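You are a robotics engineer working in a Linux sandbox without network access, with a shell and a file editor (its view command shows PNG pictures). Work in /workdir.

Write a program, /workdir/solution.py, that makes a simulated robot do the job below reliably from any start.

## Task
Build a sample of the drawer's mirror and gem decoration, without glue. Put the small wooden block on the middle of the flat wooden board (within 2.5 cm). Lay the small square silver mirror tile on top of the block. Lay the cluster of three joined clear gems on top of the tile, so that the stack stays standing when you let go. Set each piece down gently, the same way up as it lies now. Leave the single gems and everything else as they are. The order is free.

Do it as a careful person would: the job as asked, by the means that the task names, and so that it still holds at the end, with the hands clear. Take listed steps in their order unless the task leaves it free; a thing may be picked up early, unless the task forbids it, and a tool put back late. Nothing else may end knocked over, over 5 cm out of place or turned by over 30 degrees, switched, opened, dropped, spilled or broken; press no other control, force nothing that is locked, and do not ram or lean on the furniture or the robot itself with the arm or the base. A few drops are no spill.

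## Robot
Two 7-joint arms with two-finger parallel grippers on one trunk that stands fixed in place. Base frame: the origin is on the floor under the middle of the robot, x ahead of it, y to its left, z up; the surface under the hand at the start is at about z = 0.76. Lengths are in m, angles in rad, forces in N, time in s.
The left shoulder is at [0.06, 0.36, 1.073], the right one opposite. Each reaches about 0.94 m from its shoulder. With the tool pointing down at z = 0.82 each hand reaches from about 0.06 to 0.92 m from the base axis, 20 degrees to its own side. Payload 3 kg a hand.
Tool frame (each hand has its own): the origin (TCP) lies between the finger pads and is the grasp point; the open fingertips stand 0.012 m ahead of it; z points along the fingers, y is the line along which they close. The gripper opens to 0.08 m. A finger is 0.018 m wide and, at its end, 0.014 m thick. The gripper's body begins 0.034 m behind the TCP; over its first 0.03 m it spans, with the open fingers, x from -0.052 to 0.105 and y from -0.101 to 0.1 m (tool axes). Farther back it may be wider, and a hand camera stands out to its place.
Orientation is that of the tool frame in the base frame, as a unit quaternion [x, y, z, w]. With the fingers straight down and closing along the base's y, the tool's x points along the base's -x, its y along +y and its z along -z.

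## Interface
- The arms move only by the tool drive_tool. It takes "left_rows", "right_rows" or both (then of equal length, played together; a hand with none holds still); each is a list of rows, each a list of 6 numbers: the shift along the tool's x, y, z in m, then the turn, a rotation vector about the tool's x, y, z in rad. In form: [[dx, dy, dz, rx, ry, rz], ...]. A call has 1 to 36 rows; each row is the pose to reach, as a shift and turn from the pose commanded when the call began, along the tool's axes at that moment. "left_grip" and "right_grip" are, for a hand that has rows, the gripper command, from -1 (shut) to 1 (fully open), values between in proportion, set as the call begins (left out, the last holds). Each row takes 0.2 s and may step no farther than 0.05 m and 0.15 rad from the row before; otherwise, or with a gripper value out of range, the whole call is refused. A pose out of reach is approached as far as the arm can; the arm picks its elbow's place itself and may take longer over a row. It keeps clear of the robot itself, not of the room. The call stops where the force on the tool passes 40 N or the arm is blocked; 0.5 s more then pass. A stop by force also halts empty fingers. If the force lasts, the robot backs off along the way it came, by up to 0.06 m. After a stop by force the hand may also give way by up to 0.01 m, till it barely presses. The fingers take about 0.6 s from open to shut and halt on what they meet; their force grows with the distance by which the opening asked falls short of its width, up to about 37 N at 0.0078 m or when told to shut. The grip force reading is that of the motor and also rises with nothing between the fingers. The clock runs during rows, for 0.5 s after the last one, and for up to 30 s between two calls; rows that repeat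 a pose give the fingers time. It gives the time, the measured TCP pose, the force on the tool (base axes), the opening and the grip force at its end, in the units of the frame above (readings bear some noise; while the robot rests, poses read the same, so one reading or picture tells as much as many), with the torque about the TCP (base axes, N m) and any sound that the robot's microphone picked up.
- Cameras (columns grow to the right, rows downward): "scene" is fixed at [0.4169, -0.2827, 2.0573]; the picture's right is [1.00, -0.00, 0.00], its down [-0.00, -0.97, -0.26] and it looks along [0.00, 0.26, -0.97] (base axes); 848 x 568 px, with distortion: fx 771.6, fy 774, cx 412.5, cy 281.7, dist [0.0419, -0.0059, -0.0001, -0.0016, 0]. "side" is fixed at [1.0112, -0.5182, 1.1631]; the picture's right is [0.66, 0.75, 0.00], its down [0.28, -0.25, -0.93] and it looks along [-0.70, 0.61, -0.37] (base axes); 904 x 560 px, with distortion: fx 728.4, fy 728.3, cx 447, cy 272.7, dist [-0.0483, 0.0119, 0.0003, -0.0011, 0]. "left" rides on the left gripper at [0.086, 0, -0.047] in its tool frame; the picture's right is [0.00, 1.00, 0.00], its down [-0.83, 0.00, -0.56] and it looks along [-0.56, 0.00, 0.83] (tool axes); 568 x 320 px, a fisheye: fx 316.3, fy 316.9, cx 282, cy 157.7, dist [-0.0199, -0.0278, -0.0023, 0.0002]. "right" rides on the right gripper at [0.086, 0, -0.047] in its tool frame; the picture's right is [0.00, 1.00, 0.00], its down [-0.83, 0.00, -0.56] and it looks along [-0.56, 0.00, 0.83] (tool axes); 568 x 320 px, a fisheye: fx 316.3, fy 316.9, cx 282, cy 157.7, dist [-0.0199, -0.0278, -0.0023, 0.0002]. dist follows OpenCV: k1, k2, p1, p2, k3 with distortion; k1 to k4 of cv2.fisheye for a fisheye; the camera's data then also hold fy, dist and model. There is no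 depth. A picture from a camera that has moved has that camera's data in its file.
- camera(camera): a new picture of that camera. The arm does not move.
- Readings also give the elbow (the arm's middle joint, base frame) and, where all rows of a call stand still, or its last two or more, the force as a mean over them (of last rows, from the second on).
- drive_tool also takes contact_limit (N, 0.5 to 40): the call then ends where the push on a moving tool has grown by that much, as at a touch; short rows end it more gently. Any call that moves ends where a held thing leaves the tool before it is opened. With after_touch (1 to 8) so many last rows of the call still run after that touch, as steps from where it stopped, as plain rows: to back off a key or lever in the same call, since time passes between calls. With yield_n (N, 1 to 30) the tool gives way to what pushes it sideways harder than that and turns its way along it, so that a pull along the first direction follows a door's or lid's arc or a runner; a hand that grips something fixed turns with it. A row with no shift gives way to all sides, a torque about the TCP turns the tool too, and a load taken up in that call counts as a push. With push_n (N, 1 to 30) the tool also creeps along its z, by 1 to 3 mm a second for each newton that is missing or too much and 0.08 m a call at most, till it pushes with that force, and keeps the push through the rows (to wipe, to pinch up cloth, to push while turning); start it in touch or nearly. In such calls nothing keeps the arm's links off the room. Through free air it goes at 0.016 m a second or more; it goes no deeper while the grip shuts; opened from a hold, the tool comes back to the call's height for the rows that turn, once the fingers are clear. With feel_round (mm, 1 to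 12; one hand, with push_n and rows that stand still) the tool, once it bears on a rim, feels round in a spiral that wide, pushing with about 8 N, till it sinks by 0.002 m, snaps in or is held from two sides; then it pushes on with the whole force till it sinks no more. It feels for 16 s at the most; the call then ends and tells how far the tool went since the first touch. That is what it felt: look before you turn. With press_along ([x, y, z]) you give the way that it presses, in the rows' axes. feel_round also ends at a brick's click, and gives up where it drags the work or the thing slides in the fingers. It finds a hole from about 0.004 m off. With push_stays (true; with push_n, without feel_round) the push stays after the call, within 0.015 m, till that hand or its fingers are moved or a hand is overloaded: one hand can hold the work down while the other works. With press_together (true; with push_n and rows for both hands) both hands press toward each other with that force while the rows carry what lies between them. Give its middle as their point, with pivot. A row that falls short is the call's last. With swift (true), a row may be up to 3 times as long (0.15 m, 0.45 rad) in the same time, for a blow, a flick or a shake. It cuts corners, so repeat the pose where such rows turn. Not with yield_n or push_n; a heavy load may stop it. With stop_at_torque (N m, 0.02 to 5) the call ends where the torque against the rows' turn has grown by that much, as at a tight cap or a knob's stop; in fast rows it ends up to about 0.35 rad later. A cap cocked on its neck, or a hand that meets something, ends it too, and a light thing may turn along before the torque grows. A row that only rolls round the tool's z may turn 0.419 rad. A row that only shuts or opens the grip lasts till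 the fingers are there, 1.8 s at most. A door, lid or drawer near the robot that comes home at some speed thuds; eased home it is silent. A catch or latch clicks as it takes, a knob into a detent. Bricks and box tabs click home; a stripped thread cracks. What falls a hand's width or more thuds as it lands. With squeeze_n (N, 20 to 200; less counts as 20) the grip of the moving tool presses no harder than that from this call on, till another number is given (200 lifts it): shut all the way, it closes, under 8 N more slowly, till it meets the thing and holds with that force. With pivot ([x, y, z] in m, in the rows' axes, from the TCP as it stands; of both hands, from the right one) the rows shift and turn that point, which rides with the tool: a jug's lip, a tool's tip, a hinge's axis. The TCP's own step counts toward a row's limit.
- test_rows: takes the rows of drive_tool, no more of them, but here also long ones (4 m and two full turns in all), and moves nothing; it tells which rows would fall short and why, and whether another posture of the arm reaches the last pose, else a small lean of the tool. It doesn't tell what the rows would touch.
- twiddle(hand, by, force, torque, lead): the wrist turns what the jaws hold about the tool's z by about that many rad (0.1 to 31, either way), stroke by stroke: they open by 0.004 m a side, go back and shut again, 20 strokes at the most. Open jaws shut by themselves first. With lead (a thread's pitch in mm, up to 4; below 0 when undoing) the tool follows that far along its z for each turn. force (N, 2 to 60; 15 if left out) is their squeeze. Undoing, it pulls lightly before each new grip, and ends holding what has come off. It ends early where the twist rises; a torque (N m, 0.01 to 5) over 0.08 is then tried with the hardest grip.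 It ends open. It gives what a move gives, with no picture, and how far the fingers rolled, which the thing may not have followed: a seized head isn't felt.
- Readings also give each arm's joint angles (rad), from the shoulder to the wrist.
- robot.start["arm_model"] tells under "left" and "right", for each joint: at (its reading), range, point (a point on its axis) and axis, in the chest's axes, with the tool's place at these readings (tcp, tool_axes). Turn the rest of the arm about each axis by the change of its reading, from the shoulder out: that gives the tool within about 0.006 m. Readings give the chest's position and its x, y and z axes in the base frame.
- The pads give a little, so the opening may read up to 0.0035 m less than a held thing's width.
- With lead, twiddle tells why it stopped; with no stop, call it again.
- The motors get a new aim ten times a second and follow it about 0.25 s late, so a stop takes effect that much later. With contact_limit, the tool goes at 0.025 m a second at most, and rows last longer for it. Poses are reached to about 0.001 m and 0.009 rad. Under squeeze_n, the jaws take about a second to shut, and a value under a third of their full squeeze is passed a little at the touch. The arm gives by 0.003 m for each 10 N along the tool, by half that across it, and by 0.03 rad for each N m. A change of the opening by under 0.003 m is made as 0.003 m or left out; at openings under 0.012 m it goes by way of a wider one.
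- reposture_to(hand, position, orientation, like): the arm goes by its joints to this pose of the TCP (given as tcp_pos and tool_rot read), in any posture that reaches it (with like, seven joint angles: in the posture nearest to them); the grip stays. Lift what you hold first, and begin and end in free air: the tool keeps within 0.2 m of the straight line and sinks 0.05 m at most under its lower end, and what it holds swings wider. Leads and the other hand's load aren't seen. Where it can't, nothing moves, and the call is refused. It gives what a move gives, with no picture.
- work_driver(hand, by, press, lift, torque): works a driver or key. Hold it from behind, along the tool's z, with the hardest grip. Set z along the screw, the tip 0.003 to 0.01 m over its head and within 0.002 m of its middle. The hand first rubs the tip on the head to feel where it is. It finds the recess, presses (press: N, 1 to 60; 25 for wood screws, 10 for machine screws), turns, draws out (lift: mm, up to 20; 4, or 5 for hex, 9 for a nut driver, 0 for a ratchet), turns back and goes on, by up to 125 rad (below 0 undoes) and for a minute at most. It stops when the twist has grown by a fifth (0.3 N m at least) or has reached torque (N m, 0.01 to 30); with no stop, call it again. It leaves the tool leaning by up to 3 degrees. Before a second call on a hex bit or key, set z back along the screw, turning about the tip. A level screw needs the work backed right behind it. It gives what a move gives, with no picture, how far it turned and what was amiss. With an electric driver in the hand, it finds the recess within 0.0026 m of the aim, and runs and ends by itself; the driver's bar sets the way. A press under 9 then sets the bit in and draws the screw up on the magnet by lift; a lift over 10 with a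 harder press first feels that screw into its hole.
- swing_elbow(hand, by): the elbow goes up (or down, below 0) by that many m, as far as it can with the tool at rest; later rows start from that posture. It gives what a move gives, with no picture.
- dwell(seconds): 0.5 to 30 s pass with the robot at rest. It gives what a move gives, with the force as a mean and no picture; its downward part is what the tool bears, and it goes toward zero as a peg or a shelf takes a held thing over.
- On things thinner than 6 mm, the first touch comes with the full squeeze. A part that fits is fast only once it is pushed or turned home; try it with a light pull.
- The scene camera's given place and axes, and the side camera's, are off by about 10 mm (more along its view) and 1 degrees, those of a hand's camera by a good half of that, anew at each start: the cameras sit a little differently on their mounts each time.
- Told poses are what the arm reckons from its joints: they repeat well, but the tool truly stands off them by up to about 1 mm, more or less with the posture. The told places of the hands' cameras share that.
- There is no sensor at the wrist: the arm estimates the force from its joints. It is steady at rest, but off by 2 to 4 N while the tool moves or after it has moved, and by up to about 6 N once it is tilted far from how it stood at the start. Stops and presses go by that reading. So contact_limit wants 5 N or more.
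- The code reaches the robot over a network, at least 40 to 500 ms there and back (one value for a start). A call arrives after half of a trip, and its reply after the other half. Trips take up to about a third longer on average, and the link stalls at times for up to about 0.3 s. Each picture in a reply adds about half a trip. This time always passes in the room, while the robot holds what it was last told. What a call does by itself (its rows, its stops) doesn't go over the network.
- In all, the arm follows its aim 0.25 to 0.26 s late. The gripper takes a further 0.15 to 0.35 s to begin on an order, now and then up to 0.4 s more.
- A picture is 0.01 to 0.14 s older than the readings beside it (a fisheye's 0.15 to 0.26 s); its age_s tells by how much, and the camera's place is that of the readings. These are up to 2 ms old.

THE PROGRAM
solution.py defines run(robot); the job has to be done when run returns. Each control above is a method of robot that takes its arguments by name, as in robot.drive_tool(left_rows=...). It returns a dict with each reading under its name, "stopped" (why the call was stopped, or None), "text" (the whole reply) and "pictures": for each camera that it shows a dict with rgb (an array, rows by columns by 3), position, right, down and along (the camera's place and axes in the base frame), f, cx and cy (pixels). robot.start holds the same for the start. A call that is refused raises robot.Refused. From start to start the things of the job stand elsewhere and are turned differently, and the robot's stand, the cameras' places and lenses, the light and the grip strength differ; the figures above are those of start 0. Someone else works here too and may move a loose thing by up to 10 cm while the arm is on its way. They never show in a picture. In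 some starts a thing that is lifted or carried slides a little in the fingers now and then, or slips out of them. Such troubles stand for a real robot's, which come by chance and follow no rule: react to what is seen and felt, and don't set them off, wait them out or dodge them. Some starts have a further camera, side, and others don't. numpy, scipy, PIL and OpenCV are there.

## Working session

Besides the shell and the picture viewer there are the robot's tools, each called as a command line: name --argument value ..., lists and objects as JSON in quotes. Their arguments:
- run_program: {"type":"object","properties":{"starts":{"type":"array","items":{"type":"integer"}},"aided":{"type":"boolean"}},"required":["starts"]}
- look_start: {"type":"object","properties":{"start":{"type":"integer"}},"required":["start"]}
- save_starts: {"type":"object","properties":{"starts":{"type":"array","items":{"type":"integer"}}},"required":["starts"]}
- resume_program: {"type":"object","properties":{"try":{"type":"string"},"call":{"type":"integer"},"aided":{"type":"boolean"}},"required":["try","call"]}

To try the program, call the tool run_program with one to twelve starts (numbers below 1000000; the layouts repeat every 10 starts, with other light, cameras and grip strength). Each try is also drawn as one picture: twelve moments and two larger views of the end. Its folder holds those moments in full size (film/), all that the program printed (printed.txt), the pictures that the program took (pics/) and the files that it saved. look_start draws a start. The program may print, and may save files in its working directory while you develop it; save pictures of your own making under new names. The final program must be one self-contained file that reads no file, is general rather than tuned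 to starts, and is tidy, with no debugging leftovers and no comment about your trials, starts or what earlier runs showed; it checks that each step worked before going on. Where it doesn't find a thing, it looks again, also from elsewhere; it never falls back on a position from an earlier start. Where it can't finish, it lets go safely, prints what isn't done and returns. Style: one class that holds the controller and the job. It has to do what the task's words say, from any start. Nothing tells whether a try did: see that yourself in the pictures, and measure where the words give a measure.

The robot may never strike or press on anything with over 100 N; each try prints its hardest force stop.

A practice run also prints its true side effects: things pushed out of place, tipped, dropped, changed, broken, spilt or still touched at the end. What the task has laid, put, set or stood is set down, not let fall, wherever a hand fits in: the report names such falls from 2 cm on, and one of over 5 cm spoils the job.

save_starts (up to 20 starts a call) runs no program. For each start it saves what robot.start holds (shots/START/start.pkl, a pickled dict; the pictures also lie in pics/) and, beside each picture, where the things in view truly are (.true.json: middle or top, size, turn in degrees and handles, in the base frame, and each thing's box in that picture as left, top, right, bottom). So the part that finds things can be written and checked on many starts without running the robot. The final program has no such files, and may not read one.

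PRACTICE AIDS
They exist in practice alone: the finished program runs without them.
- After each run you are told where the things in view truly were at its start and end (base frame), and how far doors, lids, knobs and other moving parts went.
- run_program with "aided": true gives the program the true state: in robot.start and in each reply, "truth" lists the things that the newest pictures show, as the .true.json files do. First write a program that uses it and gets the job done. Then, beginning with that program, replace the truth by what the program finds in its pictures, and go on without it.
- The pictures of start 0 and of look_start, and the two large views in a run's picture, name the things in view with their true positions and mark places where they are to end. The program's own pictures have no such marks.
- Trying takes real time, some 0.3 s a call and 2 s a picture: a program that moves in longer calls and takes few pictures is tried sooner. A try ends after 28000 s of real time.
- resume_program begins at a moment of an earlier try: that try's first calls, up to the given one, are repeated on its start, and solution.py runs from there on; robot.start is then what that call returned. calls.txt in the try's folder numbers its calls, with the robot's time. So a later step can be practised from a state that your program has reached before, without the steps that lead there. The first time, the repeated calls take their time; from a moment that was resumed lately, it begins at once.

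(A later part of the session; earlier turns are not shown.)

View /workdir/runs/034_start118/film.png

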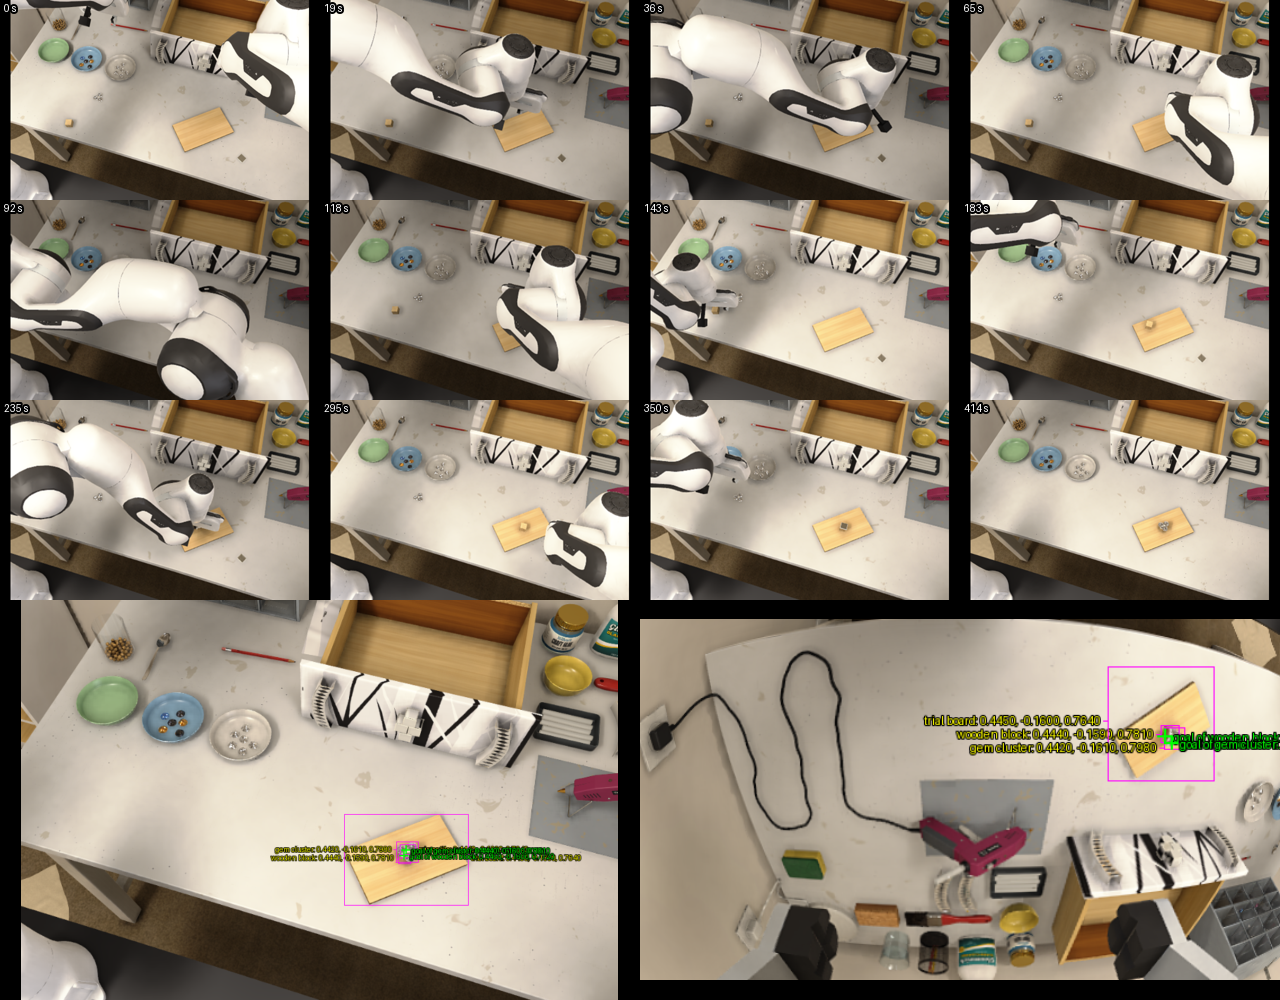

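run_program --starts '[120,121,122,123,124,125,126,127,128,129]'

```text
start 120: the program ran to its end; ended at 291 s after 168 calls; force stops 0; side effects: none; picture: runs/035_start120/film.png
truly, at the start (base frame, m): wooden block middle [0.64, 0.292, 0.772], turned 9.0 degrees; trial board middle [0.522, 0.038, 0.764], turned -137.0 degrees; mirror tile middle [0.518, -0.268, 0.761], turned 168.0 degrees; gem cluster middle [0.452, 0.213, 0.763], turned 113.0 degrees; black gem middle [0.732, 0.405, 0.767], turned 67.0 degrees; clear gem middle [0.736, 0.288, 0.767], turned 155.0 degrees; orange gem middle [0.73, 0.442, 0.767], turned 91.0 degrees; clear gem middle [0.728, 0.263, 0.767], turned -137.0 degrees; blue dish middle [0.755, 0.425, 0.773], turned -90.0 degrees; orange gem middle [0.759, 0.409, 0.767], turned -83.0 degrees; black gem middle [0.752, 0.431, 0.767], turned -136.0 degrees; white dish middle [0.755, 0.275, 0.773], turned -90.0 degrees; clear gem middle [0.764, 0.293, 0.767], turned -67.0 degrees; clear gem middle [0.757, 0.271, 0.767], turned -133.0 degrees; clear gem middle [0.749, 0.247, 0.767], turned -8.0 degrees; blue gem middle [0.763, 0.452, 0.767], turned -90.0 degrees
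truly, at the end (base frame, m): wooden block middle [0.521, 0.037, 0.781], turned 0.0 degrees; trial board middle [0.522, 0.038, 0.764], turned -137.0 degrees; mirror tile middle [0.52, 0.038, 0.794], turned -180.0 degrees; gem cluster middle [0.524, 0.038, 0.798], turned 121.0 degrees
truly, parts that move: glue gun trigger slides from 0 (shut) to 14 (open) mm: -0 at the start, -0 to -0 on the way, -0 at the end; glue gun switch slides from 0 (shut) to 10 (open) mm: 0 at the start, 0 to 0 on the way, 0 at the end
Trying again: the block is no longer where it was.
Done: block, tile and cluster stand stacked on the middle of the board.

start 121: the program ran to its end; ended at 208 s after 131 calls; force stops 0; side effects: none; picture: runs/035_start121/film.png
truly, at the start (base frame, m): wooden block middle [0.539, 0.427, 0.772], turned 133.0 degrees; trial board middle [0.605, 0.137, 0.764], turned -6.0 degrees; mirror tile middle [0.493, -0.065, 0.761], turned -163.0 degrees; gem cluster middle [0.608, 0.257, 0.763], turned -8.0 degrees; orange gem middle [0.73, 0.492, 0.767], turned 91.0 degrees; black gem middle [0.732, 0.455, 0.767], turned 67.0 degrees; black gem middle [0.752, 0.481, 0.767], turned -136.0 degrees; blue dish middle [0.755, 0.475, 0.773], turned -90.0 degrees; orange gem middle [0.759, 0.459, 0.767], turned -83.0 degrees; blue gem middle [0.763, 0.502, 0.767], turned -90.0 degrees; clear gem middle [0.736, 0.338, 0.767], turned 154.0 degrees; black gem middle [0.779, 0.473, 0.767], turned 165.0 degrees; clear gem middle [0.728, 0.313, 0.767], turned -137.0 degrees; green dish middle [0.755, 0.625, 0.773], turned -90.0 degrees; white dish middle [0.755, 0.325, 0.773], turned -90.0 degrees; clear gem middle [0.764, 0.343, 0.767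], turned -67.0 degrees
truly, at the end (base frame, m): wooden block middle [0.604, 0.137, 0.781], turned 180.0 degrees; trial board middle [0.605, 0.137, 0.764], turned -6.0 degrees; mirror tile middle [0.604, 0.138, 0.794], turned -179.0 degrees; gem cluster middle [0.606, 0.135, 0.798], turned 3.0 degrees
truly, parts that move: glue gun switch slides from 0 (shut) to 10 (open) mm: 0 at the start, 0 to 0 on the way, 0 at the end
Done: block, tile and cluster stand stacked on the middle of the board.

start 122: the program ran to its end; ended at 352 s after 192 calls; force stops 0; side effects: none; picture: runs/035_start122/film.png
truly, at the start (base frame, m): wooden block middle [0.584, 0.368, 0.772], turned -97.0 degrees; trial board middle [0.673, 0.028, 0.764], turned 162.0 degrees; mirror tile middle [0.657, -0.335, 0.761], turned 90.0 degrees; gem cluster middle [0.748, 0.151, 0.763], turned 76.0 degrees; clear gem middle [0.878, 0.313, 0.767], turned -137.0 degrees; clear gem middle [0.886, 0.338, 0.767], turned 155.0 degrees; clear gem middle [0.899, 0.297, 0.767], turned -8.0 degrees; white dish middle [0.905, 0.325, 0.773], turned -90.0 degrees; clear gem middle [0.907, 0.321, 0.767], turned -133.0 degrees; black gem middle [0.882, 0.455, 0.767], turned 67.0 degrees; clear gem middle [0.914, 0.343, 0.767], turned -67.0 degrees
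truly, at the end (base frame, m): wooden block middle [0.674, 0.027, 0.781], turned -90.0 degrees; trial board middle [0.673, 0.027, 0.764], turned 161.0 degrees; mirror tile middle [0.672, 0.028, 0.794], turned 91.0 degrees; gem cluster middle [0.676, 0.025, 0.798], turned 64.0 degrees
truly, parts that move: glue gun switch slides from 0 (shut) to 10 (open) mm: 0 at the start, 0 to 0 on the way, 0 at the end; glue gun trigger slides from 0 (shut) to 14 (open) mm: -0 at the start, -0 to -0 on the way, -0 at the end
Trying again: the tile slipped out of the fingers.
Done: block, tile and cluster stand stacked on the middle of the board.

start 123: the program ran to its end; ended at 250 s after 156 calls; force stops 0; side effects: none; picture: runs/035_start123/film.png
truly, at the start (base frame, m): wooden block middle [0.636, 0.14, 0.772], turned -166.0 degrees; trial board middle [0.493, -0.04, 0.764], turned -73.0 degrees; mirror tile middle [0.44, -0.484, 0.761], turned -79.0 degrees; gem cluster middle [0.586, 0.114, 0.763], turned 166.0 degrees; clear gem middle [0.728, 0.213, 0.767], turned -137.0 degrees; clear gem middle [0.749, 0.197, 0.767], turned -8.0 degrees; white dish middle [0.755, 0.225, 0.773], turned -90.0 degrees; clear gem middle [0.736, 0.238, 0.767], turned 155.0 degrees; clear gem middle [0.757, 0.221, 0.767], turned -133.0 degrees; clear gem middle [0.764, 0.243, 0.767], turned -67.0 degrees; clear gem middle [0.785, 0.227, 0.767], turned -128.0 degrees; black gem middle [0.732, 0.355, 0.767], turned 67.0 degrees; orange gem middle [0.759, 0.359, 0.767], turned -83.0 degrees; blue dish middle [0.755, 0.375, 0.773], turned -90.0 degrees; black gem middle [0.752, 0.381, 0.767], turned -136.0 degrees; black gem middle [0.779, 0.373,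 0.767], turned 165.0 degrees
truly, at the end (base frame, m): wooden block middle [0.492, -0.039, 0.781], turned -180.0 degrees; trial board middle [0.493, -0.04, 0.764], turned -73.0 degrees; mirror tile middle [0.492, -0.038, 0.794], turned -90.0 degrees; gem cluster middle [0.493, -0.035, 0.798], turned 179.0 degrees
truly, parts that move: glue gun switch slides from 0 (shut) to 10 (open) mm: 0 at the start, 0 to 0 on the way, 0 at the end; glue gun trigger slides from 0 (shut) to 14 (open) mm: -0 at the start, -0 to -0 on the way, -0 at the end
Done: block, tile and cluster stand stacked on the middle of the board.

start 124: the program ran to its end; ended at 239 s after 151 calls; force stops 0; side effects: none; picture: runs/035_start124/film.png
truly, at the start (base frame, m): wooden block middle [0.661, 0.171, 0.772], turned -172.0 degrees; trial board middle [0.616, -0.062, 0.764], turned -51.0 degrees; mirror tile middle [0.701, -0.425, 0.761], turned -85.0 degrees; gem cluster middle [0.684, 0.273, 0.763], turned 104.0 degrees; glue gun switch middle [0.855, -0.452, 0.887], slid to 0.0 (shut 0.0, open 0.01); glue stick middle [0.855, -0.502, 0.893], turned -90.0 degrees; hot glue gun middle [0.855, -0.478, 0.832], turned 90.0 degrees; glue gun trigger middle [0.855, -0.48, 0.808], slid to -0.0 (shut 0.0, open 0.014); clear gem middle [0.778, 0.263, 0.767], turned -137.0 degrees; silicone mat middle [0.855, -0.45, 0.761], turned -90.0 degrees; clear gem middle [0.786, 0.288, 0.767], turned 154.0 degrees; clear gem middle [0.799, 0.247, 0.767], turned -8.0 degrees; white dish middle [0.805, 0.275, 0.773], turned -90.0 degrees; clear gem middle [0.807, 0.271, 0.767], turned -133.0 degrees; clear gem middle [0.814, 0.293, 0.767], turned -67.0 degrees
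truly, at the end (base frame, m): wooden block middle [0.616, -0.062, 0.781], turned 180.0 degrees; trial board middle [0.616, -0.062, 0.764], turned -51.0 degrees; mirror tile middle [0.615, -0.06, 0.794], turned -90.0 degrees; gem cluster middle [0.617, -0.058, 0.798], turned 120.0 degrees
truly, parts that move: glue gun switch slides from 0 (shut) to 10 (open) mm: 0 at the start, 0 to 0 on the way, 0 at the end; glue gun trigger slides from 0 (shut) to 14 (open) mm: -0 at the start, -0 to -0 on the way, -0 at the end
Done: block, tile and cluster stand stacked on the middle of the board.

start 125: the program ran to its end; ended at 228 s after 150 calls; force stops 0; side effects: none; picture: runs/035_start125/film.png
truly, at the start (base frame, m): wooden block middle [0.438, 0.034, 0.772], turned 166.0 degrees; trial board middle [0.528, -0.058, 0.764], turned -86.0 degrees; mirror tile middle [0.434, -0.253, 0.761], turned 41.0 degrees; gem cluster middle [0.475, 0.146, 0.763], turned 167.0 degrees; clear gem middle [0.728, 0.263, 0.767], turned -137.0 degrees; clear gem middle [0.749, 0.247, 0.767], turned -8.0 degrees; clear gem middle [0.736, 0.288, 0.767], turned 154.0 degrees; glue gun switch middle [0.805, -0.452, 0.887], slid to 0.0 (shut 0.0, open 0.01); white dish middle [0.755, 0.275, 0.773], turned -90.0 degrees; clear gem middle [0.757, 0.271, 0.767], turned -133.0 degrees; clear gem middle [0.764, 0.293, 0.767], turned -67.0 degrees; glue stick middle [0.805, -0.502, 0.893], turned -90.0 degrees; clear gem middle [0.785, 0.277, 0.767], turned -128.0 degrees; hot glue gun middle [0.805, -0.478, 0.832], turned 90.0 degrees; glue gun trigger middle [0.805, -0.48, 0.808], slid to -0.0 (shut 0.0, open 0.014); black gem middle [0.732, 0.405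, 0.767], turned 67.0 degrees
truly, at the end (base frame, m): wooden block middle [0.529, -0.057, 0.781], turned 180.0 degrees; trial board middle [0.528, -0.058, 0.764], turned -86.0 degrees; mirror tile middle [0.528, -0.055, 0.794], turned 0.0 degrees; gem cluster middle [0.531, -0.052, 0.798], turned 179.0 degrees
truly, parts that move: glue gun switch slides from 0 (shut) to 10 (open) mm: 0 at the start, 0 to 0 on the way, 0 at the end; glue gun trigger slides from 0 (shut) to 14 (open) mm: -0 at the start, -0 to -0 on the way, -0 at the end
Done: block, tile and cluster stand stacked on the middle of the board.

start 126: the program ran to its end; ended at 281 s after 169 calls; force stops 0; side effects: none; picture: runs/035_start126/film.png
truly, at the start (base frame, m): wooden block middle [0.562, 0.497, 0.772], turned -118.0 degrees; trial board middle [0.66, 0.05, 0.764], turned 13.0 degrees; mirror tile middle [0.496, -0.22, 0.761], turned 26.0 degrees; gem cluster middle [0.504, 0.289, 0.763], turned -173.0 degrees; black gem middle [0.732, 0.455, 0.767], turned 67.0 degrees; orange gem middle [0.73, 0.492, 0.767], turned 91.0 degrees; black gem middle [0.752, 0.481, 0.767], turned -136.0 degrees; blue dish middle [0.755, 0.475, 0.773], turned -90.0 degrees; clear gem middle [0.736, 0.338, 0.767], turned 154.0 degrees; orange gem middle [0.759, 0.459, 0.767], turned -83.0 degrees; clear gem middle [0.728, 0.313, 0.767], turned -137.0 degrees; blue gem middle [0.763, 0.502, 0.767], turned -90.0 degrees; white dish middle [0.755, 0.325, 0.773], turned -90.0 degrees; black gem middle [0.779, 0.473, 0.767], turned 165.0 degrees; clear gem middle [0.764, 0.343, 0.767], turned -67.0 degrees; clear gem middle [0.757, 0.321, 0.767], turned -133.0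 degrees
truly, at the end (base frame, m): wooden block middle [0.659, 0.05, 0.781], turned -90.0 degrees; trial board middle [0.66, 0.05, 0.764], turned 13.0 degrees; mirror tile middle [0.66, 0.052, 0.794], turned 0.0 degrees; gem cluster middle [0.657, 0.054, 0.798], turned -177.0 degrees
truly, parts that move: glue gun switch slides from 0 (shut) to 10 (open) mm: 0 at the start, 0 to 0 on the way, 0 at the end; glue gun trigger slides from 0 (shut) to 14 (open) mm: -0 at the start, -0 to -0 on the way, -0 at the end
Trying again: the block is no longer where it was.
Done: block, tile and cluster stand stacked on the middle of the board.

start 127: the program ran to its end; ended at 293 s after 190 calls; force stops 0; side effects: none; picture: runs/035_start127/film.png
truly, at the start (base frame, m): wooden block middle [0.58, 0.473, 0.772], turned -15.0 degrees; trial board middle [0.579, -0.064, 0.764], turned -132.0 degrees; mirror tile middle [0.468, -0.327, 0.761], turned -69.0 degrees; gem cluster middle [0.49, 0.17, 0.763], turned -37.0 degrees; glue gun switch middle [0.805, -0.402, 0.887], slid to 0.0 (shut 0.0, open 0.01); clear gem middle [0.728, 0.313, 0.767], turned -137.0 degrees; clear gem middle [0.749, 0.297, 0.767], turned -8.0 degrees; clear gem middle [0.736, 0.338, 0.767], turned 154.0 degrees; hot glue gun middle [0.805, -0.428, 0.832], turned 90.0 degrees; glue stick middle [0.805, -0.452, 0.893], turned -90.0 degrees; white dish middle [0.755, 0.325, 0.773], turned -90.0 degrees; clear gem middle [0.757, 0.321, 0.767], turned -133.0 degrees; glue gun trigger middle [0.805, -0.43, 0.808], slid to -0.0 (shut 0.0, open 0.014); silicone mat middle [0.805, -0.4, 0.761], turned -90.0 degrees; clear gem middle [0.764, 0.343, 0.767], turned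 -67.0 degrees; clear gem middle [0.785, 0.327, 0.767], turned -128.0 degrees
truly, at the end (base frame, m): wooden block middle [0.58, -0.064, 0.781], turned 0.0 degrees; trial board middle [0.579, -0.064, 0.764], turned -132.0 degrees; mirror tile middle [0.578, -0.064, 0.794], turned -90.0 degrees; gem cluster middle [0.577, -0.065, 0.798], turned -58.0 degrees
truly, parts that move: glue gun switch slides from 0 (shut) to 10 (open) mm: 0 at the start, 0 to 0 on the way, 0 at the end; glue gun trigger slides from 0 (shut) to 14 (open) mm: -0 at the start, -0 to -0 on the way, -0 at the end
Trying again: the cluster slipped out of the fingers.
Done: block, tile and cluster stand stacked on the middle of the board.

start 128: the program ran to its end; ended at 280 s after 156 calls; force stops 0; side effects: none; picture: runs/035_start128/film.png
truly, at the start (base frame, m): wooden block middle [0.319, 0.321, 0.772], turned -165.0 degrees; trial board middle [0.445, -0.16, 0.764], turned 129.0 degrees; mirror tile middle [0.378, -0.315, 0.761], turned 59.0 degrees; gem cluster middle [0.456, 0.261, 0.763], turned -35.0 degrees; trimmed drawer middle [0.857, -0.1, 0.841], turned -90.0 degrees; clear gem middle [0.578, 0.213, 0.767], turned -137.0 degrees; clear gem middle [0.586, 0.238, 0.767], turned 154.0 degrees; white dish middle [0.605, 0.225, 0.773], turned -90.0 degrees; clear gem middle [0.607, 0.221, 0.767], turned -133.0 degrees; clear gem middle [0.599, 0.197, 0.767], turned -8.0 degrees; clear gem middle [0.614, 0.243, 0.767], turned -67.0 degrees; clear gem middle [0.635, 0.227, 0.767], turned -128.0 degrees; black gem middle [0.582, 0.355, 0.767], turned 67.0 degrees; orange gem middle [0.609, 0.359, 0.767], turned -83.0 degrees; blue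 dish middle [0.605, 0.375, 0.773], turned -90.0 degrees; glue gun switch middle [0.655, -0.502, 0.887], slid to 0.0 (shut 0.0, open 0.01)
truly, at the end (base frame, m): wooden block middle [0.444, -0.16, 0.781], turned -180.0 degrees; trial board middle [0.445, -0.16, 0.764], turned 129.0 degrees; mirror tile middle [0.444, -0.159, 0.794], turned 90.0 degrees; gem cluster middle [0.441, -0.161, 0.798], turned -60.0 degrees
truly, parts that move: glue gun switch slides from 0 (shut) to 10 (open) mm: 0 at the start, 0 to 0 on the way, 0 at the end; glue gun trigger slides from 0 (shut) to 14 (open) mm: -0 at the start, -0 to -0 on the way, -0 at the end
Done: block, tile and cluster stand stacked on the middle of the board.

start 129: the program ran to its end; ended at 252 s after 152 calls; force stops 0; side effects: none; picture: runs/035_start129/film.png
truly, at the start (base frame, m): wooden block middle [0.44, 0.295, 0.772], turned -107.0 degrees; trial board middle [0.571, -0.059, 0.764], turned 116.0 degrees; mirror tile middle [0.503, -0.212, 0.761], turned -133.0 degrees; gem cluster middle [0.591, 0.188, 0.763], turned 100.0 degrees; black gem middle [0.732, 0.405, 0.767], turned 67.0 degrees; orange gem middle [0.73, 0.442, 0.767], turned 91.0 degrees; clear gem middle [0.736, 0.288, 0.767], turned 155.0 degrees; blue dish middle [0.755, 0.425, 0.773], turned -90.0 degrees; black gem middle [0.752, 0.431, 0.767], turned -136.0 degrees; orange gem middle [0.759, 0.409, 0.767], turned -83.0 degrees; clear gem middle [0.728, 0.263, 0.767], turned -137.0 degrees; blue gem middle [0.763, 0.452, 0.767], turned -90.0 degrees; white dish middle [0.755, 0.275, 0.773], turned -90.0 degrees; clear gem middle [0.764, 0.293, 0.767], turned -67.0 degrees; black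 gem middle [0.779, 0.423, 0.767], turned 165.0 degrees; clear gem middle [0.757, 0.271, 0.767], turned -133.0 degrees
truly, at the end (base frame, m): wooden block middle [0.571, -0.058, 0.781], turned -89.0 degrees; trial board middle [0.571, -0.059, 0.764], turned 116.0 degrees; mirror tile middle [0.571, -0.059, 0.794], turned -89.0 degrees; gem cluster middle [0.571, -0.058, 0.798], turned 120.0 degrees
truly, parts that move: glue gun switch slides from 0 (shut) to 10 (open) mm: 0 at the start, 0 to 0 on the way, 0 at the end; glue gun trigger slides from 0 (shut) to 14 (open) mm: -0 at the start, -0 to -0 on the way, -0 at the end
Done: block, tile and cluster stand stacked on the middle of the board.
```

View /workdir/runs/035_start127/film.png

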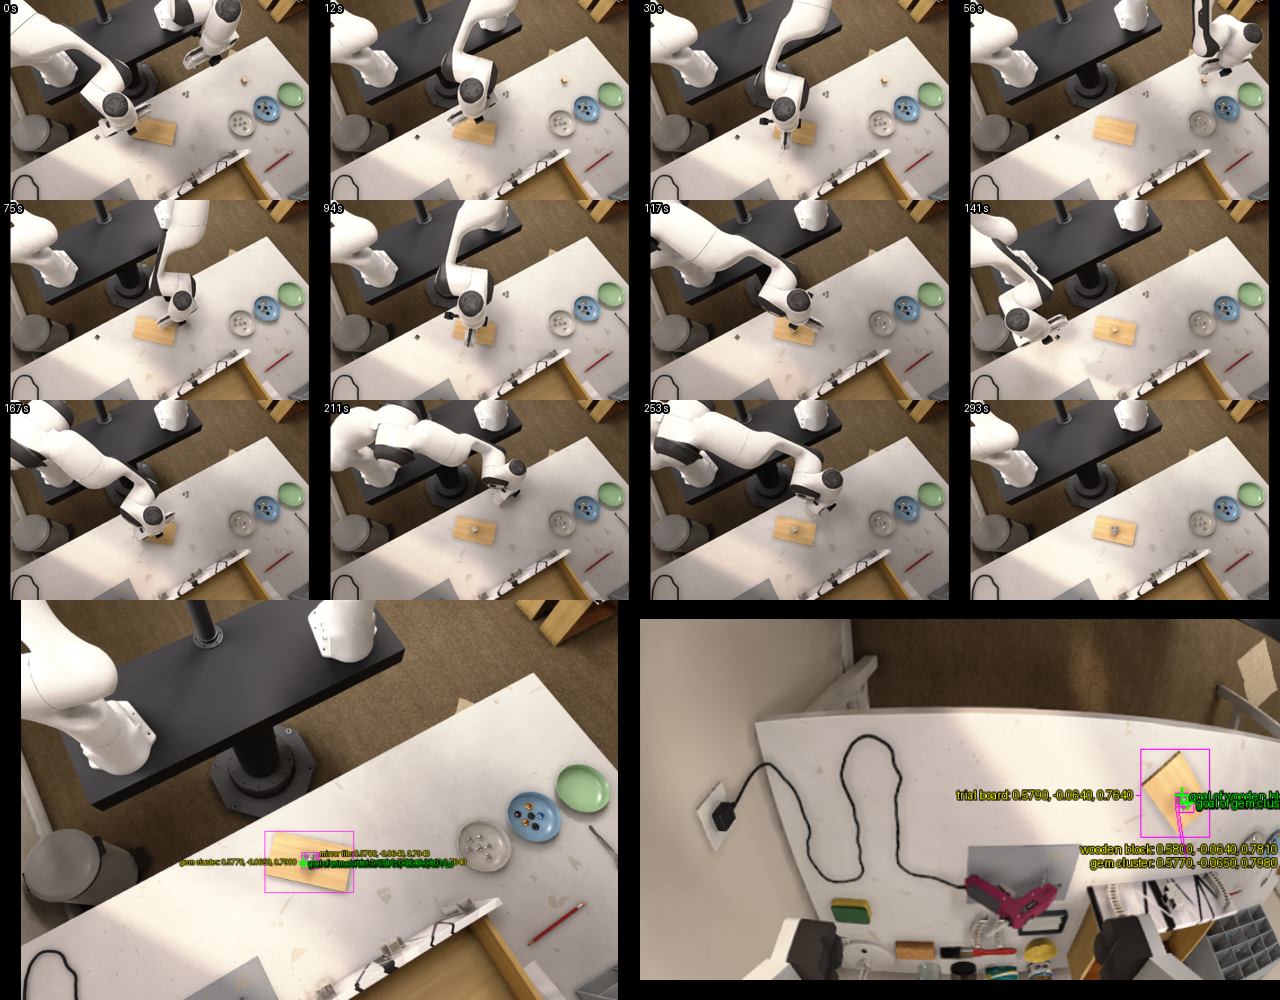

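```bash
cd /workdir; cmp solution.py dev/main.py && cmp solution.py runs/035_start129/solution.py && echo same; grep -c "^class " solution.py; grep -n -i "truth\|pickle\|open(\|trial\|debug" solution.py; cat runs/03[45]_start*/printed.txt | sort | uniq -c
```

```text
same
1
     20 Done: block, tile and cluster stand stacked on the middle of the board.
      4 Trying again: the block is no longer where it was.
      1 Trying again: the cluster slipped out of the fingers.
      1 Trying again: the left hand does not reach [ 0.44 -0.16  0.8 ].
      1 Trying again: the tile slipped out of the fingers.
```

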